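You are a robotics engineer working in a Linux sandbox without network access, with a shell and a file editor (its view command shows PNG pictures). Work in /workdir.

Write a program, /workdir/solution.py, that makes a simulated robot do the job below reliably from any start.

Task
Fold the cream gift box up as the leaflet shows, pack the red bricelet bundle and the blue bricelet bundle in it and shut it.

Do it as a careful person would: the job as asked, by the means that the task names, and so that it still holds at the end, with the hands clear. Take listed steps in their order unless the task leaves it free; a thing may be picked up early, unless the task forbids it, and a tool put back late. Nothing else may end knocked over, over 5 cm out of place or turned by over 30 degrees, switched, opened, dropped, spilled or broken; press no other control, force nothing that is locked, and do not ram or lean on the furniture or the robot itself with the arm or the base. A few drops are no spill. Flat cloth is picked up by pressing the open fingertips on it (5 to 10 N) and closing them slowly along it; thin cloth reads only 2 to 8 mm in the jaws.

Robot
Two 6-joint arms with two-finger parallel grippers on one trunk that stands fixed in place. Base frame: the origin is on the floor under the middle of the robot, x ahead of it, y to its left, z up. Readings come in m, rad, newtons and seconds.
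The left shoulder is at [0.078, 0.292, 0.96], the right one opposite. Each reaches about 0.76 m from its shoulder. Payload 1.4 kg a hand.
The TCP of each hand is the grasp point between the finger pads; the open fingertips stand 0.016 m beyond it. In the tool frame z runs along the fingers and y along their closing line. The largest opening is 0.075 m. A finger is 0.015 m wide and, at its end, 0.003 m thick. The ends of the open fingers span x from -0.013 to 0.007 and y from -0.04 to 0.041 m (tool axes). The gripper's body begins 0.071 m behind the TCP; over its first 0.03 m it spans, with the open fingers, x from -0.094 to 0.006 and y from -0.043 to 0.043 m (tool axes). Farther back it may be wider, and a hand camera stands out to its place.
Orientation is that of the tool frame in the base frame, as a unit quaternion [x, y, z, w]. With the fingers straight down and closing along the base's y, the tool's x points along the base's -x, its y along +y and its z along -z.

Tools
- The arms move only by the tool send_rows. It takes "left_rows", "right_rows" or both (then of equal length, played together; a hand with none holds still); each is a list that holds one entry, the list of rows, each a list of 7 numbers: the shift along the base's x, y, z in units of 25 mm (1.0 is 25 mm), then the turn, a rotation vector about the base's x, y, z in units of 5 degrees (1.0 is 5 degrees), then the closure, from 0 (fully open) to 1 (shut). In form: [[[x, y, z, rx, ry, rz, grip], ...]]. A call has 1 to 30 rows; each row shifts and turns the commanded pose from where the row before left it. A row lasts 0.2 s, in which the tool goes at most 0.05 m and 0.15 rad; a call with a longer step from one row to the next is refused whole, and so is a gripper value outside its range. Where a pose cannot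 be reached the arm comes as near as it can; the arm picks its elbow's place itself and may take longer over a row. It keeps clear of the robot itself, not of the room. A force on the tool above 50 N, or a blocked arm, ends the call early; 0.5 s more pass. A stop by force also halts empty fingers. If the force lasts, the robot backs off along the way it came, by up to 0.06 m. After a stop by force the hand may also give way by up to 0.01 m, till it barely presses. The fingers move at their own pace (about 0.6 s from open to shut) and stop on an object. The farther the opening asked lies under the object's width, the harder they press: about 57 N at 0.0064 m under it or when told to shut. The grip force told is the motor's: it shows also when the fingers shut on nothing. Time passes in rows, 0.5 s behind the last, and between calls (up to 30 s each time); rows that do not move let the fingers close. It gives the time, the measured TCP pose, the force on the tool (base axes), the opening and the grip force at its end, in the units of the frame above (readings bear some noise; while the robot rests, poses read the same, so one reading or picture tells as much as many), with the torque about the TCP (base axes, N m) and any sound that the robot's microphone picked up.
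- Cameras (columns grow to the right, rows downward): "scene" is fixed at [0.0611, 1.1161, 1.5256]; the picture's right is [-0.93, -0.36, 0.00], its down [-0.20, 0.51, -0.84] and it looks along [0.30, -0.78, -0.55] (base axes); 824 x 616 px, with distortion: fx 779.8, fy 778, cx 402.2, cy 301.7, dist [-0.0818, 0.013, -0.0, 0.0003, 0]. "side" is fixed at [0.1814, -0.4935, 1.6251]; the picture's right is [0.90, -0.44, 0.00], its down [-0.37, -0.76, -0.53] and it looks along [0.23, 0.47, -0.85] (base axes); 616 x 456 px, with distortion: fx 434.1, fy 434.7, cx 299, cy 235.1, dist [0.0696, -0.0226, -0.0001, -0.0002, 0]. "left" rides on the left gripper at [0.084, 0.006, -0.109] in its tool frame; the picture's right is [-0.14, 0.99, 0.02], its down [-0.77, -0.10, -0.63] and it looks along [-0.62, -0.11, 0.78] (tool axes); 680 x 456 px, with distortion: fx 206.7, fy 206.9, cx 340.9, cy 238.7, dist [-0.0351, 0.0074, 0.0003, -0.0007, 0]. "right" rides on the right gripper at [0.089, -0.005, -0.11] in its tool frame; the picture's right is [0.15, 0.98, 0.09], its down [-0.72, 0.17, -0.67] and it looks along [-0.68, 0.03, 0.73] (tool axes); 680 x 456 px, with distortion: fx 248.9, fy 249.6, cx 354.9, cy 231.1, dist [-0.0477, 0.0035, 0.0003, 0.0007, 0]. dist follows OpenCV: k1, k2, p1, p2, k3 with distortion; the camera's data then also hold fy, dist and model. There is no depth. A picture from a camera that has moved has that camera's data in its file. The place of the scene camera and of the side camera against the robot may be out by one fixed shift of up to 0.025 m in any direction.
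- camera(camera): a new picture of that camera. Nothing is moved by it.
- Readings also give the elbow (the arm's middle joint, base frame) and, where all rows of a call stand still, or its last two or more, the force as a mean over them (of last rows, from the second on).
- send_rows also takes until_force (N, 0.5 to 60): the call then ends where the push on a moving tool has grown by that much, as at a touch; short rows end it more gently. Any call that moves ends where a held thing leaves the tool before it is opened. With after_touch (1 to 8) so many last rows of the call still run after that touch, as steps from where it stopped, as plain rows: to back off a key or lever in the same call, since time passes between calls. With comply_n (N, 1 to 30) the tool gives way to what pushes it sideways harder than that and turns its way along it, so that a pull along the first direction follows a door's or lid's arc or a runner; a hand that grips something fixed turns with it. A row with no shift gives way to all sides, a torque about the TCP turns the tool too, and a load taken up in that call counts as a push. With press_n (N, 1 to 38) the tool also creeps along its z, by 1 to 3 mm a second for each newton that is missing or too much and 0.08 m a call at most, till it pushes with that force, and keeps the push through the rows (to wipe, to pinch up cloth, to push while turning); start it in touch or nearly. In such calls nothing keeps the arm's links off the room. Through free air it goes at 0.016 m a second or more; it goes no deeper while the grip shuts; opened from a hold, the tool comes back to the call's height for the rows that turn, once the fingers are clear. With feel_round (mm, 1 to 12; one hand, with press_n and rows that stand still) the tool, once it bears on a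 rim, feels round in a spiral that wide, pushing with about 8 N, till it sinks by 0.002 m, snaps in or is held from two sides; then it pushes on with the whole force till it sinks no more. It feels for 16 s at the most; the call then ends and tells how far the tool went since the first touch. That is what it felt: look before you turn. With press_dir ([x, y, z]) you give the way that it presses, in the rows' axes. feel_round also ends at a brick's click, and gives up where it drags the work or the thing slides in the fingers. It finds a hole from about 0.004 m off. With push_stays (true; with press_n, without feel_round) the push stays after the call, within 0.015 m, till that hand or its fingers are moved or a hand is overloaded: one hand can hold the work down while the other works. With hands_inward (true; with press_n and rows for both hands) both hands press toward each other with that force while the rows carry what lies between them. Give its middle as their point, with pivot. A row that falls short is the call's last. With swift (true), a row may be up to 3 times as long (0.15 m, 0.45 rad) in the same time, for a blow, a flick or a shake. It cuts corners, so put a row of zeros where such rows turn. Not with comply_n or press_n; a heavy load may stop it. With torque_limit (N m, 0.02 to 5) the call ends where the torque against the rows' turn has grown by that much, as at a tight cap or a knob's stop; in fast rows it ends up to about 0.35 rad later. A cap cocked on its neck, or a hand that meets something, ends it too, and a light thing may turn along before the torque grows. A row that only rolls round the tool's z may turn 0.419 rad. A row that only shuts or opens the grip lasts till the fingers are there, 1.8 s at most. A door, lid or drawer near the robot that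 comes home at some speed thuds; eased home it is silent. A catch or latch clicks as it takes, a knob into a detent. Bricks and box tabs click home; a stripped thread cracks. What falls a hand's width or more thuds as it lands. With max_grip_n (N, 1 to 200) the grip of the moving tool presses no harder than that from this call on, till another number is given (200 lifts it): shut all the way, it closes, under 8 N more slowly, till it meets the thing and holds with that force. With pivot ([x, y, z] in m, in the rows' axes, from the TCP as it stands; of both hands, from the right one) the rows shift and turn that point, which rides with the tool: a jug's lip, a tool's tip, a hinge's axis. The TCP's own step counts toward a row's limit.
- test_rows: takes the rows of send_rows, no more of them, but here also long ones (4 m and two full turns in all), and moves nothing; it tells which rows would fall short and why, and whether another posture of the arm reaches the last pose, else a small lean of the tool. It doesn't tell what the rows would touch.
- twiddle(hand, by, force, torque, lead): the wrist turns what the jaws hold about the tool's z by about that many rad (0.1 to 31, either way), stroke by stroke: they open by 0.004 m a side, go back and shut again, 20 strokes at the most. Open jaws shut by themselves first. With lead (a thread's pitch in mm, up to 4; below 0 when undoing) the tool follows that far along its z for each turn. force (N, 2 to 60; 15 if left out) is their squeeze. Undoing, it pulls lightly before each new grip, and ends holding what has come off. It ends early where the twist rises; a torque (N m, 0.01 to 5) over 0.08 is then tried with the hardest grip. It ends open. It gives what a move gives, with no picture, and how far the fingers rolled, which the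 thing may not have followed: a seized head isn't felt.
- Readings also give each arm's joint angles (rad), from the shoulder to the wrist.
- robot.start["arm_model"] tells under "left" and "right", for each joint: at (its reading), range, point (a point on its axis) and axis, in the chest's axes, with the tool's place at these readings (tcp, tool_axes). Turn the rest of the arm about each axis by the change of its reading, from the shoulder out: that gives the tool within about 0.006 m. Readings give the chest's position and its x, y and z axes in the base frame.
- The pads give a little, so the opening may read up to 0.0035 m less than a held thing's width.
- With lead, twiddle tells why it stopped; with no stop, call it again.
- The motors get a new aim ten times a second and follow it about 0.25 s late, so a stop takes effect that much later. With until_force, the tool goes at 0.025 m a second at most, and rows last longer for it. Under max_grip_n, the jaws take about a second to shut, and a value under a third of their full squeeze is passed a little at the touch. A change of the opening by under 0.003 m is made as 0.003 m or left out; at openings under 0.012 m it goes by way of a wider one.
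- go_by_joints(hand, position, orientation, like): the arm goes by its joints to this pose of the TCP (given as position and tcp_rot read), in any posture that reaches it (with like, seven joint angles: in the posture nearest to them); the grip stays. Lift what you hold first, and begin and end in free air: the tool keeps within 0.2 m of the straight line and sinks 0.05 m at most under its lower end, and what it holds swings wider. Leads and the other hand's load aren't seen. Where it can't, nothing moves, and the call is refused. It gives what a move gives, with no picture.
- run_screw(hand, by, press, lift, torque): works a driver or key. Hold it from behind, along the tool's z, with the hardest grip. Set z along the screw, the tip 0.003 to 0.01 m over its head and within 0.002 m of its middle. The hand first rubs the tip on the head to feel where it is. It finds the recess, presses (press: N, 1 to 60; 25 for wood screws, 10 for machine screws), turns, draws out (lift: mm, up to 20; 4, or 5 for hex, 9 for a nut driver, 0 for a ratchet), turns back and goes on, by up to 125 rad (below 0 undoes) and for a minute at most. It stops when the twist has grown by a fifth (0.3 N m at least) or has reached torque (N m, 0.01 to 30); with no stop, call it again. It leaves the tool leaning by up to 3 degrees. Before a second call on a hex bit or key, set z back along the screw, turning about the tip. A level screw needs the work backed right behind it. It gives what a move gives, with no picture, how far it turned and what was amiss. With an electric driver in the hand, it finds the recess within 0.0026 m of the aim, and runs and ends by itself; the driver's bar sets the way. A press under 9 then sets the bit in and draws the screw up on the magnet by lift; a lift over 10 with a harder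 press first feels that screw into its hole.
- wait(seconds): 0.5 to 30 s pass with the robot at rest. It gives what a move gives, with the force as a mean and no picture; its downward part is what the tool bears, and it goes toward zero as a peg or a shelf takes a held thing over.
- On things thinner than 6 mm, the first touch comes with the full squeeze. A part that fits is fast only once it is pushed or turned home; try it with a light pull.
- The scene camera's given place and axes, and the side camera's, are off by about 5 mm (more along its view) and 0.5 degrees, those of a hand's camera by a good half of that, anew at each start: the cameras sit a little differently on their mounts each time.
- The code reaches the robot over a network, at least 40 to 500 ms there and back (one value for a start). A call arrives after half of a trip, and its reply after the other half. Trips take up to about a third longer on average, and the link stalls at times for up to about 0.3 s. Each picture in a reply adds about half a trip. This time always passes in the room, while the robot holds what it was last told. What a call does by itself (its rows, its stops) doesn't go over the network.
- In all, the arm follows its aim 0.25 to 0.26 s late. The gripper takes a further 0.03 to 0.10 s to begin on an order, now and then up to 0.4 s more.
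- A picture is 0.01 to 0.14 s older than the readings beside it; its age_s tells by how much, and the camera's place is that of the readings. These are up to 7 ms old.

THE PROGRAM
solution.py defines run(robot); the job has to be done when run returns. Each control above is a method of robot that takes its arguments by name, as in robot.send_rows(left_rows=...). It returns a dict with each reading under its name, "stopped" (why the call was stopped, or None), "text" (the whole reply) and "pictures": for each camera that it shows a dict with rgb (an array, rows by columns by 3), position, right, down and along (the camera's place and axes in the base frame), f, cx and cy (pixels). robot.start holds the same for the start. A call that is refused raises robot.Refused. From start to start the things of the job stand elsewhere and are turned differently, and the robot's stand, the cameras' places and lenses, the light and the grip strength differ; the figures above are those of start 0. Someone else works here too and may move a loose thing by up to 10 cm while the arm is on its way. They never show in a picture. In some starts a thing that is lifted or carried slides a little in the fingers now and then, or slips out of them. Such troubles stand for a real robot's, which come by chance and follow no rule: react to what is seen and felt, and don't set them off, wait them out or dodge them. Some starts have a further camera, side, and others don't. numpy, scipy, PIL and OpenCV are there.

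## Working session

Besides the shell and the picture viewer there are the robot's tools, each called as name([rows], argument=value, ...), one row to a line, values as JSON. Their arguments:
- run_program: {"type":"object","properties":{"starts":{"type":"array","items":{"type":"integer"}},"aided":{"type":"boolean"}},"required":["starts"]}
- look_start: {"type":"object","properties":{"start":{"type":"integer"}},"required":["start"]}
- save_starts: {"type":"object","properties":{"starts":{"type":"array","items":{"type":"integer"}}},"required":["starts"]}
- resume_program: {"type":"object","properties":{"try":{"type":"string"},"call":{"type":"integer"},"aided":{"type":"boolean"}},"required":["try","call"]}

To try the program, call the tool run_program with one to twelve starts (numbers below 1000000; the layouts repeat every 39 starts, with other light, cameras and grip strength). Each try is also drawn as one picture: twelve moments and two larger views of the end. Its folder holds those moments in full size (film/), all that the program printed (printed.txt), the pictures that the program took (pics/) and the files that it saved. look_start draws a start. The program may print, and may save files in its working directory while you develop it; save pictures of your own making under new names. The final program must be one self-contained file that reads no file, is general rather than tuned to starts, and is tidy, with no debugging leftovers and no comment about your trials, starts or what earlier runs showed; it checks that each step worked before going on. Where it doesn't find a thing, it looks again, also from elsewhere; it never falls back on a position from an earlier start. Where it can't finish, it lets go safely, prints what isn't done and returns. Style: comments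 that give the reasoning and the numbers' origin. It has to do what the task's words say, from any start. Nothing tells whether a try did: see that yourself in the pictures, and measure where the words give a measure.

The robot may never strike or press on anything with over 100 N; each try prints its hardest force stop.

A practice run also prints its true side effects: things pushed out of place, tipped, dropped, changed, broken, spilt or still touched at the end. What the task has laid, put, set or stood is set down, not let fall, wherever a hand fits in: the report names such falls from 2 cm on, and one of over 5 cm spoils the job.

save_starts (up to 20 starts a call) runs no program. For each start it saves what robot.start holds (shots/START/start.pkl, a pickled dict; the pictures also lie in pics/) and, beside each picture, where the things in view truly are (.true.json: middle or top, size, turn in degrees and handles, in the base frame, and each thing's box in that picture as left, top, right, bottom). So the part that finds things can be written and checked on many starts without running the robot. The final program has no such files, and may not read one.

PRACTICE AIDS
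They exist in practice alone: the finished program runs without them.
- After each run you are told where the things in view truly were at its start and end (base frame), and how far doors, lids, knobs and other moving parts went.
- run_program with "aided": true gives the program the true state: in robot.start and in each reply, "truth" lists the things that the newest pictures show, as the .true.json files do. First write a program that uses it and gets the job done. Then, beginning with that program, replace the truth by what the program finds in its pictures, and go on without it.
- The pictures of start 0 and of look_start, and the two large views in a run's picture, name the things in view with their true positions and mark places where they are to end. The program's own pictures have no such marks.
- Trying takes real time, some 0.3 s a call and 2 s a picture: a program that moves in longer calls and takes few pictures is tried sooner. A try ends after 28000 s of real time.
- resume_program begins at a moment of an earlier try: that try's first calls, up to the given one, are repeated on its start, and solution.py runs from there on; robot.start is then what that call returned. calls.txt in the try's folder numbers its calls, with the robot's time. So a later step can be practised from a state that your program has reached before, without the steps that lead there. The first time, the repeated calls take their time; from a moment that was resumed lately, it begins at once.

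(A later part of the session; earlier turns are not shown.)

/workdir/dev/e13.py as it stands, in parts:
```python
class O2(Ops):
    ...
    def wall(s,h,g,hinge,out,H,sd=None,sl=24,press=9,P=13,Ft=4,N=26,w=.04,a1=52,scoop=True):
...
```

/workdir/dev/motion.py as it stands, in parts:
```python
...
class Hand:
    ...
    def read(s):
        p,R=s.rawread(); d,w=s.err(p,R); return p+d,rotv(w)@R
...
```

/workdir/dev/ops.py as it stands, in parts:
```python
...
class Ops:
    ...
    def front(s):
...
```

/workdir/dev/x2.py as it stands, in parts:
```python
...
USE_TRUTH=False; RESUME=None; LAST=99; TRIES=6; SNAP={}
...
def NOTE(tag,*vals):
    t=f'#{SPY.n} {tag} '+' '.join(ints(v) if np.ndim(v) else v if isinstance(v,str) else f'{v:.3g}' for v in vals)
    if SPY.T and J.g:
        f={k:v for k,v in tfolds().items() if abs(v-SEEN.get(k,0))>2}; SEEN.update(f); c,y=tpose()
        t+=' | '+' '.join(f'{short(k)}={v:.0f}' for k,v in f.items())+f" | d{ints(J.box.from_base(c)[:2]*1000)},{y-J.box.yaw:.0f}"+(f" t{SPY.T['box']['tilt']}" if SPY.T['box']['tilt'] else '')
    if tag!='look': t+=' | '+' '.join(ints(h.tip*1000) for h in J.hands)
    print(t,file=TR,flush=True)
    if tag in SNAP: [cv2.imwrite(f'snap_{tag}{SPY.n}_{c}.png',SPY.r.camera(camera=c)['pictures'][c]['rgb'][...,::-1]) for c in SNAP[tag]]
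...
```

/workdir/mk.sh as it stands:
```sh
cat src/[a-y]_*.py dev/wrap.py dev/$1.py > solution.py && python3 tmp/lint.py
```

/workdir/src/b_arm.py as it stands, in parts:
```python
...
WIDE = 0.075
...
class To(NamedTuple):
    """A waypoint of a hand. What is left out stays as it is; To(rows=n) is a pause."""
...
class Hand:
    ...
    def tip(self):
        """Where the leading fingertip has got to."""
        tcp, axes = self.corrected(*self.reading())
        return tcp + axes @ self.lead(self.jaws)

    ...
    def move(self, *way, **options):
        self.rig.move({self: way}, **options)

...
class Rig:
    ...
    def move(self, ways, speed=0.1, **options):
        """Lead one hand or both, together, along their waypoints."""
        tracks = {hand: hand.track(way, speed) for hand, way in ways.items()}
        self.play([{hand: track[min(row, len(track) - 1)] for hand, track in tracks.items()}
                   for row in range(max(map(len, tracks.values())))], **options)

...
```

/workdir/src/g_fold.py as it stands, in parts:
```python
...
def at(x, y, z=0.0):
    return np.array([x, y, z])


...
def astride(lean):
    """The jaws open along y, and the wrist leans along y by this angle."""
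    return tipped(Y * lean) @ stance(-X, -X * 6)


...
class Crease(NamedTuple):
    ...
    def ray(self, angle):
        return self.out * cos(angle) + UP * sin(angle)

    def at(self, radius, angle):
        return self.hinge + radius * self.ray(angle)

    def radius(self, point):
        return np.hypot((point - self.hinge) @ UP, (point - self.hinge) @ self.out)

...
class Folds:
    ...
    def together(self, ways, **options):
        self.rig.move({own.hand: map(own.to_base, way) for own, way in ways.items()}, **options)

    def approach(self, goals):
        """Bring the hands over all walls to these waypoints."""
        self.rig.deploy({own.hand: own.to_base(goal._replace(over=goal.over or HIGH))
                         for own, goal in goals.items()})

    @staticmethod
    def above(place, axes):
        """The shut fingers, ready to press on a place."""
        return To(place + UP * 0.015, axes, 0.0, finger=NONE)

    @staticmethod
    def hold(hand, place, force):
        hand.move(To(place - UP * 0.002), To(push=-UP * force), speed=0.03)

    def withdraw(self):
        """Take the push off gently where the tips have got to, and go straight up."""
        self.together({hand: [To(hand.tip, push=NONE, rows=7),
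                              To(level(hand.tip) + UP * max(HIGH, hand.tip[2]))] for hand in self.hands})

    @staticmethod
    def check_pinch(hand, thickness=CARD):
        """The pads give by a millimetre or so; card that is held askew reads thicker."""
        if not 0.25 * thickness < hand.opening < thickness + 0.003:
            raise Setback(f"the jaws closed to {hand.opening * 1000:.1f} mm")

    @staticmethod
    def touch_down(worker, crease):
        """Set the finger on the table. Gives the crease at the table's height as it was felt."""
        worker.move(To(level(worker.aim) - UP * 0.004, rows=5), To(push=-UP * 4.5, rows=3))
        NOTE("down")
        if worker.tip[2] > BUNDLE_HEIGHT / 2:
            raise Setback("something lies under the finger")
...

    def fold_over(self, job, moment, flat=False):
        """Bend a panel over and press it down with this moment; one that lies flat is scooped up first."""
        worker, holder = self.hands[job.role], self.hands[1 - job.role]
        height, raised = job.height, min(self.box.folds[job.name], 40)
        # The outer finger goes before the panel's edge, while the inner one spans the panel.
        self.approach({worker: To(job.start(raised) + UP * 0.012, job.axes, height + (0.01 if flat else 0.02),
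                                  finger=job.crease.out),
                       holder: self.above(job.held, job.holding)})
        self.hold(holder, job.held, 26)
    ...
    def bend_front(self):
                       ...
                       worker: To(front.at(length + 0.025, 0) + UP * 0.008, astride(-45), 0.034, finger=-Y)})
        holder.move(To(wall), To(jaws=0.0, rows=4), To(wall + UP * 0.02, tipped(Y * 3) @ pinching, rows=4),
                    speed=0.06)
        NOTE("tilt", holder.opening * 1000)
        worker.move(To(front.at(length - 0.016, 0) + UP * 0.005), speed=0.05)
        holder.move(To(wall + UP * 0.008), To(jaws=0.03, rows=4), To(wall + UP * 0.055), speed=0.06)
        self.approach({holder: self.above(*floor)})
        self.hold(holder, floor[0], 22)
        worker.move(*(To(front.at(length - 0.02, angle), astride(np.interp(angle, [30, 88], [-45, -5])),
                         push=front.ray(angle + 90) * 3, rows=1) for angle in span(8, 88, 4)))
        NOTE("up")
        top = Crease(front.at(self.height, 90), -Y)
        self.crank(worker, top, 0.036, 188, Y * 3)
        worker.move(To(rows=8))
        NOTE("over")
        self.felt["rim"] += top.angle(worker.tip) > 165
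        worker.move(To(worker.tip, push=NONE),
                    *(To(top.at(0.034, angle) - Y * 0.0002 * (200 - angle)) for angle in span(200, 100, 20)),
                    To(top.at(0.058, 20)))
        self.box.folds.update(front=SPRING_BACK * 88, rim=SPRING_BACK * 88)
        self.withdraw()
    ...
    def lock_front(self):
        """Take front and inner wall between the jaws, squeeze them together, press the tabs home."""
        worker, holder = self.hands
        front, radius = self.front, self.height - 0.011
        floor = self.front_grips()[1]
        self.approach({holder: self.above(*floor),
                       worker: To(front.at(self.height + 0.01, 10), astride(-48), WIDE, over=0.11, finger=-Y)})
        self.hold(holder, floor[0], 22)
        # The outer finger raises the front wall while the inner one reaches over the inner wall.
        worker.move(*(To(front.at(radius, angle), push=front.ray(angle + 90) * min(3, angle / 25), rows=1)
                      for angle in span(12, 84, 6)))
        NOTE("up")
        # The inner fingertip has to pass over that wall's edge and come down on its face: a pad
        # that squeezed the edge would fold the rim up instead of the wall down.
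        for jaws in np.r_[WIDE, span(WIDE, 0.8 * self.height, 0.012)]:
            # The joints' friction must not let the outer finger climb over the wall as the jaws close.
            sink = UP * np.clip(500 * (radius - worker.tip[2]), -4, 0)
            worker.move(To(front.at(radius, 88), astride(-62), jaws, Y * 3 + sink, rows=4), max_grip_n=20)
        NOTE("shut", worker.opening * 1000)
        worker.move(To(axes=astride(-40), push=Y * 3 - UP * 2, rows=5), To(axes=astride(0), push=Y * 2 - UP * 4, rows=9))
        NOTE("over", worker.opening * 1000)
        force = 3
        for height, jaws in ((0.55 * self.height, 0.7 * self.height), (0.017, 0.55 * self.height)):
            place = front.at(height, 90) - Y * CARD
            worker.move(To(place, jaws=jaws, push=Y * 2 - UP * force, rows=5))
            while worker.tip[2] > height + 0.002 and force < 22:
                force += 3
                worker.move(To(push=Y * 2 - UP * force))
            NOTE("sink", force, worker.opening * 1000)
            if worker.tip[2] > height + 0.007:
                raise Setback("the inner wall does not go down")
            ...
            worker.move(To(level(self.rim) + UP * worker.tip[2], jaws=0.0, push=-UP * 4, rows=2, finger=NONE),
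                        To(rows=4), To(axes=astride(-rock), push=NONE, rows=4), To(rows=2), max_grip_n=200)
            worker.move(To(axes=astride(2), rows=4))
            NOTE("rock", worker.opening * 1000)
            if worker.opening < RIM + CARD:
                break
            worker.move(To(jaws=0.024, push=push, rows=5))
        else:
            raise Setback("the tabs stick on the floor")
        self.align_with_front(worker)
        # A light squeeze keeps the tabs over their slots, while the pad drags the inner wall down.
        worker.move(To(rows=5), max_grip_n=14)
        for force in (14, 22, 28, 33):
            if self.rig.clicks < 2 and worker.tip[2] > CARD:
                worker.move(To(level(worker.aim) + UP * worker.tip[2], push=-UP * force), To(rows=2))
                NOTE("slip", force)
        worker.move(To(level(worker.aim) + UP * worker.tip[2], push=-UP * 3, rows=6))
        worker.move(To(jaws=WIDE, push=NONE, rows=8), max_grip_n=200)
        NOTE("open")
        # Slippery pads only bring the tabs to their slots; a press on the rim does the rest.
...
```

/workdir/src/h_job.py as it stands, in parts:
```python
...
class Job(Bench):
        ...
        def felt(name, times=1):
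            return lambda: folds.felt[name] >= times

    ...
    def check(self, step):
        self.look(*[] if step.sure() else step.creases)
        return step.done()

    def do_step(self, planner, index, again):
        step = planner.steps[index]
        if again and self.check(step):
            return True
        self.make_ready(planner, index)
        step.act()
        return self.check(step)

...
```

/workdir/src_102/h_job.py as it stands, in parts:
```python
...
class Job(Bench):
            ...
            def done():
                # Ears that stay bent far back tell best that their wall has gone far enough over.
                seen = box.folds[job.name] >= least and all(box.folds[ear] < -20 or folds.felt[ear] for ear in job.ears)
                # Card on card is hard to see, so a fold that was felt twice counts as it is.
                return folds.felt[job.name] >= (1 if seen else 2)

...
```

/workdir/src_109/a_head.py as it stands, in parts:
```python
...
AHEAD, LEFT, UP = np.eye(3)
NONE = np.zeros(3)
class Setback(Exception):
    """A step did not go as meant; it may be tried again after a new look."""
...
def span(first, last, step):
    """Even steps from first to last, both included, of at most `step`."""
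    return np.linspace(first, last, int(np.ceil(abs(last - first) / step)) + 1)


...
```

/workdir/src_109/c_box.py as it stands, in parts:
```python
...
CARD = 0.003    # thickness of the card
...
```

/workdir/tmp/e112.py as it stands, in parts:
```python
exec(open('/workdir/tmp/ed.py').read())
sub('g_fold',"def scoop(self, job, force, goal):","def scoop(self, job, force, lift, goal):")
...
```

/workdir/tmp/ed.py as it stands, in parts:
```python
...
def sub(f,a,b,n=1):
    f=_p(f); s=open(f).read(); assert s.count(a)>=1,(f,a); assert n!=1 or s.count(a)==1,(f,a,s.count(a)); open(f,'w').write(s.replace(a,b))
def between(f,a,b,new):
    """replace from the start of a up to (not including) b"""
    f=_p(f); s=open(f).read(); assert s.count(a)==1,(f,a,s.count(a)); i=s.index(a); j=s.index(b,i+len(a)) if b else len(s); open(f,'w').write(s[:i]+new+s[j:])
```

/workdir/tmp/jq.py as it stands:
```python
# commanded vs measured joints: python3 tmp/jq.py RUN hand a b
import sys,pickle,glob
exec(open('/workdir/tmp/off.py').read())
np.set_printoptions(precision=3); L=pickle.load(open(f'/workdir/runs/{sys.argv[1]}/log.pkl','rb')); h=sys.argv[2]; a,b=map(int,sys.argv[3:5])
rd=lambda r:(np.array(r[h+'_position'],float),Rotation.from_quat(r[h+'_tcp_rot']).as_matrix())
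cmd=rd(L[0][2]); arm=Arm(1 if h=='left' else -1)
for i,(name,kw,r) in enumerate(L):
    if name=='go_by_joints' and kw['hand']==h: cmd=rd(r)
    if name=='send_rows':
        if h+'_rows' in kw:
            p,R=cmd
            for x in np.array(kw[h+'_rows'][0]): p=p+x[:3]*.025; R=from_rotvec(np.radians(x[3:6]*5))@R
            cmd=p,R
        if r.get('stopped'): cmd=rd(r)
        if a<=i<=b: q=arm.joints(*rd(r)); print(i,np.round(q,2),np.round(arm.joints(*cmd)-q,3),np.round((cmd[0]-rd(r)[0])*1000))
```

```bash
cd /workdir && cat tmp/blk.py | head -20; python3 tmp/blk.py 112 | cut -c1-200; sed -n '/== 0/,/== 1/p' runs/112_start37/trace.txt | cut -c1-150 | head -14;  python3 tmp/lv2.py 112_start37 88 100; python3 tmp/jq.py 112_start37 right 88 100
```

```text
import sys,pickle,glob
exec(open('/workdir/tmp/off.py').read())
ok=[]
for d in sorted(sum((glob.glob(f'/workdir/runs/{p}*') for p in sys.argv[1:]),[])):
    L=pickle.load(open(d+'/log.pkl','rb'))
    rd=lambda r,h:(np.array(r[h+'_position'],float),Rotation.from_quat(r[h+'_tcp_rot']).as_matrix())
    cmd={h:rd(L[0][2],h) for h in('left','right')}; arms={'left':Arm(1),'right':Arm(-1)}; prev=L[0][2]; valid=True
    for i,(name,kw,r) in enumerate(L):
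        if name=='go_by_joints': cmd[kw['hand']]=rd(r,kw['hand']); valid=True
        if name=='send_rows':
            st=r.get('stopped') or ''
            n=int(re.findall(r'row (\d+)',st)[0]) if st else 99
            for h in cmd:
                if h+'_rows' not in kw: continue
                rows=np.array(kw[h+'_rows'][0])[:n]; p,R=cmd[h]
                for x in rows: p=p+x[:3]*.025; R=from_rotvec(np.radians(x[3:6]*5))@R
                cmd[h]=p,R; m=rd(prev if st else r,h)
                lead=norm(p-m[0]); rot=norm(to_rotvec(R@m[1].T))
                if valid and lead>.05:
                    dq=arms[h].joints(p,R)-arms[h].joints(*m)
B 112_start14 84 r 2 0.18 0.6 [-0.08, -0.06, -0.08, -0.39, 0.2, -0.1] 3.0 6.0 8.4 
B 112_start37 97 r 2 0.181 0.6 [-0.08, -0.07, -0.1, -0.36, 0.22, -0.1] 3.0 6.0 83.3 
443
lead
   112_start38 165 l 20 0.203 0.58 [0.04, 0.18, 0.1, 0.29, 0.17, -0.06] 2.7 36.2 2.9
   112_start38 178 l 22 0.203 0.57 [0.03, 0.17, 0.12, 0.26, 0.21, -0.06] 0.0 25.5 2.0
   112_start32 176 l 20 0.204 0.56 [-0.07, 0.17, 0.08, 0.15, 0.37, -0.04] 8.1 88.1 10.1
rot
   112_start38 160 r 2 0.176 0.62 [-0.01, -0.05, -0.12, -0.41, 0.05, -0.09] 1.2 2.4 4.5
   112_start38 161 r 2 0.176 0.62 [-0.01, -0.05, -0.11, -0.42, 0.05, -0.09] 1.5 3.0 2.9
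   112_start38 153 r 4 0.178 0.63 [-0.02, -0.06, -0.11, -0.42, 0.05, -0.08] 2.6 22.2 3.8
j4
   112_start32 184 r 2 0.142 0.62 [0.01, 0.03, 0.08, 0.47, -0.01, 0.09] 0.9 1.7 0.7
   112_start32 181 r 2 0.142 0.62 [0.01, 0.03, 0.07, 0.48, -0.01, 0.09] 1.3 2.8 2.8
   112_start32 182 r 2 0.142 0.62 [0.01, 0.03, 0.07, 0.48, -0.01, 0.09] 1.3 2.6 2.0
j5
   112_start38 221 l 20 0.176 0.58 [-0.06, 0.15, 0.06, 0.21, 0.39, -0.05] 7.7 86.6 9.7
   112_start14 194 l 20 0.195 0.59 [-0.07, 0.17, 0.06, 0.18, 0.41, -0.04] 8.5 88.1 9.0
   112_start37 219 l 20 0.184 0.57 [-0.07, 0.17, 0.03, 0.17, 0.41, -0.06] 8.3 91.5 10.3
== 0 the near side wall up #69
#83 look q0.39 457,5,3 |  | d0,0,0
#88 down  |  | d1,-2,0 | -142,22,-1 42,22,-12
  >> the near side wall up: stopped in row 2 (right hand): the arm was blocked; the commanded pose is now the measured one
#100 fix step 18 | nW=11 | d-30,-6,-1 | 31,52,171 12,24,105
#101 fix step 92.5 |  | d-30,-6,-1 | 31,52,171 10,39,100
#105 fix step 10.2 |  | d-30,-6,-1 | 1,-91,150 0,204,146
#110 look q0.37 427,0,2 nW~6 nFE~0 nBE~0 |  | d0,-1,0
#120 fix step 9.58 |  | d-2,0,-2 | 1,-93,149 0,204,146
#125 look q0.39 461,21,3 |  | d0,-1,0
#130 down  |  | d0,-1,0 | -144,24,-1 42,28,-12
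#133 scoop 1.05 49.3 18.9 1 | nW=122 | d-2,0,0 | -58,20,41 32,24,-12
  >> the near side wall up: the finger has lost the panel's edge
#137 fix step 8.23 | nW=58 | d-54,5,0 | -134,-17,130 -8,37,128
#88 t219 box 0,0,0 |r -87,31,7 -143,25,-1 w57 F1,0,8 |l 41,23,-12 w0 F2,1,24 |  
#89 t224 box 1,0,0 |r -66,27,9 -123,20,0 w58 F-17,-1,5 |l 33,19,-14 w0 F18,-2,24 |  
#90 t226 box 1,0,0 |r -65,28,11 -122,21,1 w58 F-16,0,-4 |l 33,19,-14 w0 F14,-2,24 |  
#91 t227 box 1,0,0 |r -65,28,13 -122,21,4 w58 F-17,0,-4 |l 33,19,-14 w0 F15,-1,23 | ls=3 
#92 t228 box 1,0,0 |r -64,27,15 -122,21,6 w58 F-16,0,-4 |l 33,19,-14 w0 F14,-2,23 | ls=6 
#93 t229 box 1,0,0 |r -64,28,17 -121,21,7 w58 F-19,-1,-5 |l 33,19,-14 w0 F14,-1,23 | ls=7 
#94 t230 box 1,1,0 |r -63,27,20 -121,20,10 w58 F-13,6,-5 |l 33,19,-14 w0 F14,-3,23 | ls=11 
#95 t232 box 1,1,0 |r -63,27,22 -120,20,13 w58 F-19,-1,-5 |l 33,19,-14 w0 F14,-2,22 | ls=14 
#96 t233 box 1,1,0 |r -62,27,25 -119,21,15 w58 F-18,1,-3 |l 33,19,-14 w0 F15,-1,23 | ls=17 
#97 t234 box -29,-3,-1 |r 36,42,82 -16,38,58 w57 F-1,0,3 |l 47,22,1 w0 F-9,4,5 | ls=11 stopped in row 2 (right hand): the arm was blocked; the commanded pose is now the measured one
#98 t237 box -31,-4,-1 |r 93,54,130 47,54,95 w57 F-5,-3,0 |l 40,25,3 w0 F-1,0,0 |  
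#99 t239 box -31,-4,-1 |r 115,54,140 56,54,94 w75 F-5,-3,1 |l 39,25,4 w0 F-7,1,1 |  
#100 t243 box -31,-4,-1 |r 119,57,218 61,58,171 w75 F-4,-2,1 |l 42,30,105 w0 F1,0,-6 |  
88 [ 0.81  0.67  1.91  0.19  1.32 -0.87] [0.006 0.039 0.015 0.01  0.016 0.003] [-12. -12. -20.]
89 [ 0.77  0.7   1.85  0.23  1.32 -0.9 ] [-0.064 -0.002 -0.071 -0.313  0.223 -0.087] [119.  12.  59.]
90 [ 0.77  0.69  1.84  0.23  1.32 -0.9 ] [-0.065 -0.057 -0.083 -0.327  0.207 -0.084] [127.  23.  95.]
91 [ 0.77  0.69  1.84  0.23  1.32 -0.9 ] [-0.065 -0.061 -0.088 -0.326  0.205 -0.085] [128.  24.  99.]
92 [ 0.77  0.68  1.84  0.24  1.32 -0.9 ] [-0.066 -0.06  -0.093 -0.326  0.205 -0.089] [130.  24. 101.]
93 [ 0.77  0.68  1.84  0.25  1.32 -0.9 ] [-0.067 -0.065 -0.091 -0.332  0.207 -0.087] [131.  24. 103.]
94 [ 0.77  0.67  1.84  0.25  1.32 -0.9 ] [-0.068 -0.063 -0.093 -0.342  0.207 -0.09 ] [132.  24. 105.]
95 [ 0.77  0.67  1.83  0.27  1.32 -0.9 ] [-0.069 -0.065 -0.091 -0.351  0.211 -0.092] [134.  23. 107.]
96 [ 0.77  0.67  1.82  0.27  1.32 -0.9 ] [-0.072 -0.064 -0.094 -0.356  0.213 -0.095] [136.  22. 109.]
97 [ 0.73  0.62  1.78  0.14  1.42 -0.95] [0. 0. 0. 0. 0. 0.] [0. 0. 0.]
98 [ 0.71  0.62  1.72 -0.03  1.49 -1.  ] [-0.012  0.006 -0.026 -0.008  0.003 -0.009] [11. -0.  8.]
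99 [ 0.69  0.65  1.66  0.    1.49 -1.01] [-0.01   0.005 -0.022  0.005 -0.008 -0.007] [ 7. -0.  5.]
100 [ 0.69  0.54  1.54  0.2   1.48 -1.01] [-0.008  0.004 -0.018  0.01  -0.001 -0.006] [ 5. -2.  4.]
```

```bash
cd /workdir && cat src/a_head.py; sed -n 110,190p src/c_box.py; cat tmp/ed.py
```

```text
"""Fold the cream gift box, pack the two bricelet bundles in it and shut it."""
import re
from contextlib import suppress
from functools import partial
from itertools import product
from typing import NamedTuple

import cv2
import numpy as np
from scipy.spatial.transform import Rotation

AHEAD, LEFT, UP = np.eye(3)
NONE = np.zeros(3)


class Setback(Exception):
    """A step did not go as meant; it may be tried again after a new look."""


# --------------------------------------------------------------------------------------
# Geometry. Lengths are in metres, forces in newtons, angles in degrees unless noted.
# --------------------------------------------------------------------------------------

def sin(degrees):
    return np.sin(np.radians(degrees))


def cos(degrees):
    return np.cos(np.radians(degrees))


def norm(vectors):
    return np.linalg.norm(vectors, axis=-1)


def unit(vectors):
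    return vectors / np.maximum(norm(vectors), 1e-12)[..., None]


def dot(a, b):
    return np.sum(a * b, axis=-1)


def level(vector):
    return vector * (1 - UP)


def heading(vector):
    return np.degrees(np.arctan2(vector[1], vector[0]))


def wrapped(degrees, period=360):
    return (degrees + period / 2) % period - period / 2


def from_rotvec(radians):
    return Rotation.from_rotvec(radians).as_matrix()


def to_rotvec(matrix):
    return Rotation.from_matrix(matrix).as_rotvec()


def yawed(degrees):
    return from_rotvec(np.multiply.outer(np.radians(degrees), UP))


def tipped(lean):
    """The turn that leans the vertical along `lean`, by that vector's length in degrees."""
    return from_rotvec(np.radians(np.cross(UP, lean)))


def stance(camera, lean=NONE):
    """Tool axes with the fingers down, the camera on the side `camera`, the wrist leaning."""
    x = unit(level(camera))
    return tipped(lean) @ np.column_stack([x, np.cross(x, UP), -UP])


def span(first, last, step):
    """Even steps from first to last, both included, of at most `step`."""
    return np.linspace(first, last, int(np.ceil(abs(last - first) / step)) + 1)


def fit(residuals, guess, spread, noise, start=None, rounds=3):
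    """Robust least squares, held to `guess` within `spread`; gives values and covariance."""
    values = np.array(guess if start is None else start, float)
    spread = np.asarray(spread, float)
    for _ in range(rounds):
        misses = residuals(values)
        slopes = np.array([(residuals(values + nudge) - misses) / nudge.sum()
                           for nudge in np.diag(spread * 1e-3)])
        weighted = slopes / (noise**2 + misses**2 / 4)
        covariance = np.linalg.inv(weighted @ slopes.T + np.diag(spread**-2))
        values = values - covariance @ (weighted @ misses + (values - guess) / spread**2)
    return values, covariance


    @property
    def lid_angle(self):
        """0 while the lid lies open on the table, 180 when it is shut."""
        return self.folds["back"] + self.folds["lid"]

    def to_base(self, points):
        return points @ self.axes.T + self.centre

    def from_base(self, points):
        return (points - self.centre) @ self.axes

    def frames(self, folds):
        """Turn and shift of each panel from the flat; any fold may be an array of angles."""
        frames = {None: (np.eye(3)[None], NONE[None, None])}
        for name, panel in self.pattern.panels.items():
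            turn, shift = frames[panel.parent]
            own = tipped(np.outer(folds[name], panel.out)) @ turn
            frames[name] = own, shift + panel.hinge[None] @ (turn - own)
        del frames[None]
        return frames

    def edges(self, frames):
        """Points on all edges and creases, and their directions, in the box frame."""
        count = max(len(turn) for turn, _ in frames.values())
        stack = np.zeros((count, 1, 1))
        points = [stack + self.stations[name][0] @ turn + shift for name, (turn, shift) in frames.items()]
        directions = [stack + self.stations[name][1] @ turn for name, (turn, _) in frames.items()]
        return np.hstack(points), np.hstack(directions)

    def footprint(self):
        """Points on the table under the box's edges, in the box frame."""
        return level(self.edges(self.frames(self.folds))[0][0, ::2])

    def in_sight(self, frames, points, eye):
        """Which of these points no panel hides from the eye."""
        seen = np.ones(points.shape[:-1], bool)
        for name, (turn, shift) in frames.items():
            corners = self.pattern.panels[name].corners
            flat, flat_eye = ((place - shift) @ turn.swapaxes(1, 2) - UP * CARD / 2
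                              for place in (points, eye))
            behind = flat[..., 2] * np.sign(flat_eye[..., 2]) < -0.8 * CARD
            flat, ray = flat[behind], (flat_eye - flat)[behind]
            crossing = flat - ray * flat[:, 2:] / ray[:, 2:]
            inward = np.cross(UP, np.roll(corners, -1, axis=0) - corners)
            seen[behind] &= np.any(crossing @ inward.T < dot(corners, inward), axis=1)
        return seen


class BoxHand:
    """A hand, led in the frame of the box."""

    def __init__(self, hand, box):
        self.hand, self.box = hand, box

    @property
    def tip(self):
        return self.box.from_base(self.hand.tip)

    @property
    def aim(self):
        return self.box.from_base(self.hand.aim)

    @property
    def opening(self):
        return self.hand.opening

    def to_base(self, point):
        box = self.box
        converters = dict(tip=box.to_base, axes=lambda axes: box.axes @ axes * [1, box.way, 1],
                          push=box.axes.dot, finger=box.axes.dot, twist=lambda twist: box.axes @ twist * box.way,
                          over=lambda height: height + box.centre[2])
        return point._replace(**{field: convert(getattr(point, field))
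                                 for field, convert in converters.items() if getattr(point, field) is not None})

    def move(self, *way, **options):
        self.hand.move(*map(self.to_base, way), **options)


def _p(f): return '/workdir/'+(f if '/' in f else f'src/{f}.py')
def sub(f,a,b,n=1):
    f=_p(f); s=open(f).read(); assert s.count(a)>=1,(f,a); assert n!=1 or s.count(a)==1,(f,a,s.count(a)); open(f,'w').write(s.replace(a,b))
def between(f,a,b,new):
    """replace from the start of a up to (not including) b"""
    f=_p(f); s=open(f).read(); assert s.count(a)==1,(f,a,s.count(a)); i=s.index(a); j=s.index(b,i+len(a)) if b else len(s); open(f,'w').write(s[:i]+new+s[j:])
```

```bash
cd /workdir && cp -r src src_112 && python3 - <<'E'
exec(open('/workdir/tmp/ed.py').read())
between('g_fold','''    @staticmethod
    def crank(''','''    def fold_over(''','''    @staticmethod
    def crank(worker, crease, radius, goal, steady=NONE):
        """Push a panel round to an angle, always square to where the finger has got to.

        A further push drags the finger along the panel to its radius; a steady one may take it 8 mm beyond.
        """
        force, angle, slack = 3.0, crease.angle(worker.tip), 0.008 * steady.any()
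        for _ in range(20):
            if angle >= goal:
                return
            beyond = crease.radius(worker.tip) - radius
            drag = crease.ray(angle) * np.clip(500 * (np.clip(beyond, 0, slack) - beyond), -4, 4)
            worker.move(To(crease.at(radius, angle + 15), push=crease.ray(angle + 100) * force + drag + steady, rows=3))
            NOTE("crank", angle, force, beyond * 1000)
            before, angle = angle, crease.angle(worker.tip)
            if angle - before < 6:
                force = min(force + 1.5, 14)

''')
sub('g_fold','self.crank(worker, top, 0.036, 188, Y * 3)','self.crank(worker, top, self.height - 0.016, 188, Y * 3)')
sub('g_fold','worker.move(*(To(front.at(length - 0.02, angle), astride','worker.move(*(To(front.at(length - 0.022, angle), astride')
sub('g_fold','''        worker.move(*(To(front.at(radius, angle), push=front.ray(angle + 90) * min(3, angle / 25), rows=1)
                      for angle in span(12, 84, 6)))
''','''        worker.move(*(To(front.at(radius - 0.004, angle), push=front.ray(angle + 90) * angle / 30, rows=1)
                      for angle in span(12, 54, 6)))
        self.crank(worker, front, radius - 0.004, 78)
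''')
sub('g_fold','''            sink = UP * np.clip(500 * (radius - worker.tip[2]), -4, 0)
            worker.move(To(front.at(radius, 88), astride(-62), jaws, Y * 3 + sink, rows=4), max_grip_n=20)
''','''            sink = UP * np.clip(500 * (radius - worker.tip[2]) - 2 * (jaws < 0.06), -5, 0)
            worker.move(To(front.at(radius, 88), astride(-62), jaws, Y * 3 + sink, rows=4), max_grip_n=20)
            NOTE("jaws", worker.opening * 1000)
''')
sub('g_fold','''            raise Setback("the tabs stick on the floor")
        self.align''','''            raise Setback("the tabs stick on the floor")
        if worker.opening < CARD:
            self.felt["rim"] = 0  # the walls lay too low to be caught, and have to be bent again
        self.align''')
sub('h_job','''        if again and self.check(step):
            return True
''','''        if again and (self.check(step) or not all(earlier.done() for earlier in planner.steps[:index])):
            return True
''')
E
sed -i "s/^USE_TRUTH=False; RESUME=.*/USE_TRUTH=False; RESUME='112_start14'; LAST=8; TRIES=2; SNAP={}/" dev/x2.py; sh mk.sh x2 | grep -v attr
cat > tmp/r.sh <<'E'
# sh tmp/r.sh RESUME LAST TRIES
R=$1; [ "$R" = None ] || R="'$R'"
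sed -i "s/^USE_TRUTH=False; RESUME=[^;]*; LAST=[^;]*; TRIES=[^;]*;/USE_TRUTH=False; RESUME=$R; LAST=$2; TRIES=$3;/" /workdir/dev/x2.py; cd /workdir; sh mk.sh x2 | grep -v attr
E
```

```text
(no output)
```

resume_program(try="112_start14", call=308, aided=true)

```text
start 14: the program ran to its end; ended at 919 s after 118 calls; force stops 0; side effects: none; picture: runs/113_start14/film.png
truly, at the start (base frame, m): cream gift box middle [0.478, 0.112, 0.739], turned 14.0 degrees; bricelet bundle middle [0.663, -0.253, 0.75], turned 64.0 degrees; cream gift box inside top [0.478, 0.114, 0.74], turned 14.0 degrees; bricelet bundle middle [0.36, 0.529, 0.75], turned -3.0 degrees; cream gift box lid flap middle [0.397, 0.437, 0.739], turned to 0.0 degrees (shut 90.0, open 0.0); cream gift box left lid wing middle [0.324, 0.312, 0.739], turned to 0.0 degrees (shut 90.0, open 0.0); cream gift box lid middle [0.423, 0.333, 0.739], turned to 0.0 degrees (shut 90.0, open 0.0); cream gift box right lid wing middle [0.521, 0.361, 0.739], turned to 0.0 degrees (shut 90.0, open 0.0); cream gift box left back ear middle [0.342, 0.198, 0.739], turned to 0.0 degrees (shut 90.0, open 0.0)
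truly, at the end (base frame, m): cream gift box middle [0.506, -0.056, 0.739], turned 1.0 degrees; bricelet bundle middle [0.663, -0.253, 0.75], turned 64.0 degrees; cream gift box inside top [0.506, -0.054, 0.741], turned 1.0 degrees; bricelet bundle middle [0.36, 0.529, 0.75], turned -3.0 degrees; cream gift box wall top middle [0.507, -0.144, 0.791], turned to 80.1 degrees (shut 90.0, open 0.0); cream gift box inner wall middle [0.506, -0.14, 0.766], turned to 99.0 degrees (shut 90.0, open 0.0); cream gift box front wall middle [0.507, -0.147, 0.765], turned to 89.5 degrees (shut 90.0, open 0.0); cream gift box left front ear middle [0.452, -0.144, 0.764], turned to 89.6 degrees (shut 90.0, open 0.0); cream gift box lid middle [0.503, 0.172, 0.739], turned to -0.0 degrees (shut 90.0, open 0.0); cream gift box left side middle [0.42, -0.057, 0.765], turned to 90.5 degrees (shut 90.0, open 0.0); cream gift box left lid wing middle [0.402, 0.174, 0.739], turned to 0.1 degrees (shut 90.0, open 0.0); cream gift box left back ear middle [0.448, 0.029, 0.764], turned to 92.4 degrees (shut 90.0, open 0.0); cream gift box back wall middle [0.504, 0.061, 0.739], turned to 0.0 degrees (shut 90.0, open 0.0); cream gift box right back ear middle [0.562, 0.03, 0.764], turned to 92.8 degrees (shut 90.0, open 0.0); cream gift box right side middle [0.591, -0.055, 0.765], turned to 90.4 degrees (shut 90.0, open 0.0); cream gift box right lid wing middle [0.605, 0.176, 0.739], turned to 0.1 degrees (shut 90.0, open 0.0)
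truly, parts that move: cream gift box lid flap turns from 90 (shut) to 0 (open) degrees: 0 at the start, 0 to 0.1 on the way, 0.1 at the end; cream gift box left lid wing turns from 90 (shut) to 0 (open) degrees: 0 at the start, 0 to 0.1 on the way, 0.1 at the end; cream gift box lid turns from 90 (shut) to 0 (open) degrees: 0 at the start, 0 to 2.8 on the way, -0 at the end; cream gift box right lid wing turns from 90 (shut) to 0 (open) degrees: 0 at the start, 0 to 0.1 on the way, 0.1 at the end; cream gift box left back ear turns from 90 (shut) to 0 (open) degrees: 0 at the start, -70.7 to 164 on the way, 92.4 at the end; cream gift box back wall turns from 90 (shut) to 0 (open) degrees: -0 at the start, -3.2 to 1.9 on the way, 0 at the end; cream gift box right back ear turns from 90 (shut) to 0 (open) degrees: 0 at the start, -74.7 to 165 on the way, 92.8 at the end; cream gift box left side turns from 90 (shut) to 0 (open) degrees: 0 at the start, 0 to 158.9 on the way, 90.5 at the end
the inner wall's tabs home: the inner wall does not go down
   HEARD 416 click, click
STOP at 8
```

```bash
cd /workdir && cut -c1-130 runs/113_start14/trace.txt | grep -v moved | sed -E 's/ -?[0-9]+,-?[0-9]+,-?[0-9]+$//'; python3 tmp/lv2.py 113_start14 350 363 | sed -E 's/\|l [^|]*//'
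```

```text
== 6 the front wall up #308
#312 led 0,-1,3 0 | nW=89 nFE=93 nBE=93 fW=90 fFE=93 fBE=93 | d110,156,-1 t1 | 22,153,40
#316 fix step 9.81 |  | d2,5,1 | -21,-93,149
#324 look q0.38 495,-66,0 |  | d1,3,1
#327 tilt 2.1 |  | d2,2,-0 t3 | -10,-225,15
#332 up  | front=85 rim=8 inner=7 | d3,5,-0 | -4,-83,99
#333 crank 100 3 10.8 | front=91 rim=15 inner=13 | d3,5,-0 | -4,-61,93
#334 crank 127 3 14.5 | rim=31 | d3,5,-0 | -5,-51,83
#335 crank 143 3 13.8 | rim=42 | d3,5,-0 | -6,-49,74
#336 crank 153 3 11 | rim=49 | d3,5,-0 | -6,-46,70
#337 crank 160 3 12.4 | rim=57 | d3,5,-0 | -6,-46,63
#338 crank 167 3 10.6 | rim=64 | d3,5,-0 | -6,-44,59
#339 crank 173 4.5 11.5 | rim=74 | d3,5,-0 | -6,-45,52
#340 crank 181 4.5 10 | rim=86 | d3,5,-0 | -6,-45,45
#341 over  | inner=10 | d3,5,-0 | -6,-45,45
#350 look q0.44 497,-63,0 front~50 rim~48 | front=49 rim=46 inner=1 | d1,3,0
== 7 the inner wall's tabs home #350
#355 crank 60.2 3 4.53 | front=84 | d1,2,0 | -10,-94,41
#355 up  |  | d1,2,0 | -10,-94,41
#356 jaws 75 | front=88 | d1,2,0 | -9,-92,48
#357 jaws 75 | front=86 | d1,2,0 | -13,-93,37
#358 jaws 63.4 | front=88 | d1,2,0 | -9,-92,46
#359 jaws 52.3 | front=82 | d1,2,0 | -11,-96,34
#360 jaws 41.4 | front=89 | d1,2,0 | -8,-92,44
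#360 shut 41.4 |  | d1,2,0 | -8,-92,44
#361 over 41.3 | rim=82 inner=6 | d1,3,0 | -6,-84,48
#369 sink 24 35.5 | rim=85 inner=4 | d1,3,0 | -9,-84,40
  >> the inner wall's tabs home: the inner wall does not go down
#382 look q0.43 498,-36,-1 nBE~88 fBE~88 |  | d0,2,-0
#386 led 2,-1,6 0 |  | d-3,-19,2 | -89,-26,43
#394 look q0.44 494,-57,0 |  | d0,2,1
#399 crank 59.8 3 4.11 | front=84 | d0,2,1 | -9,-94,41
#399 up  |  | d0,2,1 | -9,-94,41
#400 jaws 74.9 | front=89 | d0,2,1 | -9,-92,46
#401 jaws 74.9 |  | d0,2,1 | -13,-92,39
#402 jaws 63.5 |  | d0,2,1 | -11,-90,45
#403 jaws 52.8 | front=86 | d0,2,1 | -14,-94,32
#404 jaws 41.2 | front=88 | d0,2,1 | -8,-92,44
#404 shut 41.2 |  | d0,2,1 | -8,-92,44
#405 over 41 | front=91 rim=87 inner=7 | d0,2,1 | -7,-89,45
#409 sink 12 35.3 | rim=98 inner=32 | d0,2,1 | -11,-89,21
#410 sink 12 26.6 | inner=58 | d0,2,1 | -16,-91,5
#411 tuck 21.4 | rim=88 inner=75 nFE=90 fFE=90 | d0,2,1 | -15,-88,7
#413 rock 8.5 | rim=72 inner=108 | d1,2,1 | -16,-87,7
#415 slip 14 |  | d1,1,1 | -17,-87,3
  >>    HEARD 416 click, click
#416 slip 22 | rim=80 inner=100 | d1,1,1 | -18,-86,-1
#418 open  |  | d1,1,1 | -9,-89,-1
#426 look q0.45 493,-58,0 nBE~100 fBE~91 |  | d1,3,1
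  >> STOP at 8
#351 t790 box 0,0,0 |r -6,-156,19 -7,-106,75 w75 F0,0,3 | lfe=93 wt=46 fw=48 rfe=93 ls=89 rs=89 lbe=92 rbe=93 
#352 t792 box 0,0,0 |r -7,-157,19 -7,-106,75 w75 F0,0,2 |  
#353 t795 box 0,-1,0 |r -7,-156,19 -7,-105,75 w75 F0,1,2 |  
#354 t798 box 0,-1,0 |r -10,-113,37 -10,-64,93 w75 F3,-2,-2 | fw=62 
#355 t799 box 0,-1,0 |r -11,-96,41 -11,-47,98 w75 F3,-1,-2 | fw=84 
#356 t800 box 0,-1,0 |r -10,-94,48 -10,-58,114 w75 F2,-2,1 | fw=88 
#357 t802 box 0,-1,0 |r -14,-96,37 -13,-59,103 w75 F0,-1,2 | fw=86 
#358 t804 box 0,-1,0 |r -10,-94,47 -10,-65,103 w63 F-3,-1,2 | fw=88 
#359 t805 box 0,-1,0 |r -12,-98,34 -12,-72,80 w52 F-7,2,4 | fw=82 
#360 t806 box 0,-1,0 |r -9,-94,44 -9,-74,81 w41 F-7,-1,2 | fw=89 
#361 t810 box 0,0,0 |r -7,-87,48 -8,-46,50 w41 F0,-1,2 | iw=6 wt=82 fw=91 
#362 t812 box 0,0,0 |r -7,-88,47 -7,-52,48 w36 F3,1,11 |  
#363 t812 box 0,0,0 |r -7,-88,46 -7,-52,47 w36 F5,1,13 |  
```

```bash
cd /workdir && python3 - <<'E'
exec(open('/workdir/tmp/ed.py').read())
between('g_fold','''        for jaws in np.r_[WIDE, span(WIDE, 0.8 * self.height, 0.012)]:''','''        for height, jaws in ((0.55''','''        force, gap = 0.0, 0.8 * self.height
        for lean, jaws in [*product([-55, -62], [WIDE]), *product([-62], span(0.064, gap, 0.012)),
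                           *product(span(-52, 0, 9), [gap])]:
            worker.move(To(front.at(radius - 0.002, 88), astride(lean), jaws, Y * 2.5 - UP * force, rows=3),
                        max_grip_n=20)
            NOTE("jaws", lean, force, worker.opening * 1000)
            # The inner wall pushes back, and must not lift the outer finger over the front wall.
            force = np.clip(force + 0.8 * (jaws < WIDE) + 200 * (worker.tip[2] - radius), 0, 12)
        NOTE("over", worker.opening * 1000)
''')
E
sh tmp/r.sh 112_start14 8 2; cat > tmp/t.sh <<'E'
# short trace: sh tmp/t.sh RUN [grep -v pattern]
cat /workdir/runs/$1*/trace.txt | grep -vE "moved|${2:-XXXX}" | sed -E 's/ -?[0-9]+,-?[0-9]+,-?[0-9]+$//; s/\|  \|/|/' | cut -c1-140
E
```

```text
(no output)
```

resume_program(try="112_start14", call=308, aided=true)

```text
start 14: the program ran to its end; ended at 844 s after 78 calls; force stops 0; side effects: none; picture: runs/114_start14/film.png
truly, at the start (base frame, m): cream gift box middle [0.478, 0.112, 0.739], turned 14.0 degrees; bricelet bundle middle [0.663, -0.253, 0.75], turned 64.0 degrees; cream gift box inside top [0.478, 0.114, 0.74], turned 14.0 degrees; bricelet bundle middle [0.36, 0.529, 0.75], turned -3.0 degrees; cream gift box lid flap middle [0.397, 0.437, 0.739], turned to 0.0 degrees (shut 90.0, open 0.0); cream gift box left lid wing middle [0.324, 0.312, 0.739], turned to 0.0 degrees (shut 90.0, open 0.0); cream gift box lid middle [0.423, 0.333, 0.739], turned to 0.0 degrees (shut 90.0, open 0.0); cream gift box right lid wing middle [0.521, 0.361, 0.739], turned to 0.0 degrees (shut 90.0, open 0.0); cream gift box left back ear middle [0.342, 0.198, 0.739], turned to 0.0 degrees (shut 90.0, open 0.0)
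truly, at the end (base frame, m): cream gift box middle [0.51, -0.06, 0.739], turned 1.0 degrees; bricelet bundle middle [0.663, -0.253, 0.75], turned 64.0 degrees; cream gift box inside top [0.51, -0.058, 0.741], turned 1.0 degrees; bricelet bundle middle [0.36, 0.529, 0.75], turned -3.0 degrees; cream gift box wall top middle [0.51, -0.148, 0.791], turned to 79.5 degrees (shut 90.0, open 0.0); cream gift box inner wall middle [0.51, -0.144, 0.766], turned to 99.5 degrees (shut 90.0, open 0.0); cream gift box left front ear middle [0.456, -0.148, 0.764], turned to 89.6 degrees (shut 90.0, open 0.0); cream gift box front wall middle [0.511, -0.151, 0.765], turned to 89.6 degrees (shut 90.0, open 0.0); cream gift box lid middle [0.508, 0.168, 0.739], turned to -0.0 degrees (shut 90.0, open 0.0); cream gift box left side middle [0.424, -0.061, 0.765], turned to 90.5 degrees (shut 90.0, open 0.0); cream gift box left lid wing middle [0.406, 0.17, 0.739], turned to 0.1 degrees (shut 90.0, open 0.0); cream gift box left back ear middle [0.452, 0.025, 0.764], turned to 92.5 degrees (shut 90.0, open 0.0); cream gift box back wall middle [0.509, 0.056, 0.739], turned to -0.0 degrees (shut 90.0, open 0.0); cream gift box right back ear middle [0.566, 0.026, 0.764], turned to 93.0 degrees (shut 90.0, open 0.0); cream gift box right side middle [0.595, -0.059, 0.765], turned to 90.4 degrees (shut 90.0, open 0.0); cream gift box right lid wing middle [0.609, 0.172, 0.739], turned to 0.1 degrees (shut 90.0, open 0.0)
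truly, parts that move: cream gift box lid flap turns from 90 (shut) to 0 (open) degrees: 0 at the start, 0 to 0 on the way, 0 at the end; cream gift box left lid wing turns from 90 (shut) to 0 (open) degrees: 0 at the start, 0 to 0.1 on the way, 0.1 at the end; cream gift box lid turns from 90 (shut) to 0 (open) degrees: 0 at the start, 0 to 1.3 on the way, -0 at the end; cream gift box right lid wing turns from 90 (shut) to 0 (open) degrees: 0 at the start, 0 to 0.1 on the way, 0.1 at the end; cream gift box left back ear turns from 90 (shut) to 0 (open) degrees: 0 at the start, 0 to 92.6 on the way, 92.5 at the end; cream gift box left front ear turns from 90 (shut) to 0 (open) degrees: 93.3 at the start, 89.6 to 93.3 on the way, 89.6 at the end; cream gift box inner wall turns from 90 (shut) to 0 (open) degrees: -0 at the start, -0 to 110.4 on the way, 99.5 at the end; cream gift box wall top turns from 90 (shut) to 0 (open) degrees: -0 at the start, -0 to 98.4 on the way, 79.5 at the end
   HEARD 376 click, click
STOP at 8
```

```bash
cd /workdir && sh tmp/t.sh 114 | sed -n '/== 7/,$p'
```

```text
== 7 the inner wall's tabs home #350
#355 crank 63 3 4.43 | front=85 | d1,4,1 | -8,-92,42
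#355 up  | d1,4,1 | -8,-92,42
#356 jaws -55 0 75 | d1,4,1 | -8,-91,46
#357 jaws -62 1.01 75 | d1,4,1 | -9,-92,41
#358 jaws -62 1.13 64.3 | d1,4,1 | -10,-92,40
#359 jaws -62 1.8 52.6 | d1,4,1 | -9,-93,39
#360 jaws -62 2.3 41.3 | d1,4,1 | -8,-93,39
#361 jaws -52 2.82 41.3 | front=88 rim=50 | d1,4,1 | -9,-91,40
#362 jaws -43.3 3.44 41.3 | rim=55 | d1,4,1 | -9,-89,41
#363 jaws -34.7 4.24 41.2 | front=91 rim=63 | d1,4,1 | -9,-89,40
#364 jaws -26 4.96 41.2 | rim=70 inner=4 | d1,4,1 | -9,-89,40
#365 jaws -17.3 5.69 41.2 | rim=78 | d1,4,1 | -10,-88,39
#366 jaws -8.67 6.22 41.2 | rim=87 inner=7 | d1,4,1 | -11,-87,39
#367 jaws 0 6.62 41.2 | rim=93 inner=10 | d1,4,1 | -11,-87,38
#367 over 41.2 | d1,4,1 | -11,-87,38
#369 sink 9.94 35.6 | rim=98 inner=23 | d1,4,1 | -11,-88,27
#370 sink 9.94 27.9 | inner=50 | d1,4,1 | -13,-89,13
#371 tuck 20.5 | rim=96 inner=64 nFE=90 fFE=90 | d1,4,1 | -12,-86,15
#373 rock 8.5 | rim=72 inner=108 | d1,4,1 | -13,-85,15
#375 slip 14 | d1,2,1 | -13,-87,12
  >>    HEARD 376 click, click
#376 slip 22 | rim=80 inner=101 | d1,2,1 | -14,-87,6
#378 open  | d1,2,1 | -11,-91,6
#386 look q0.46 498,-61,0 nBE~100 fBE~94 | d0,2,1
  >> STOP at 8
```

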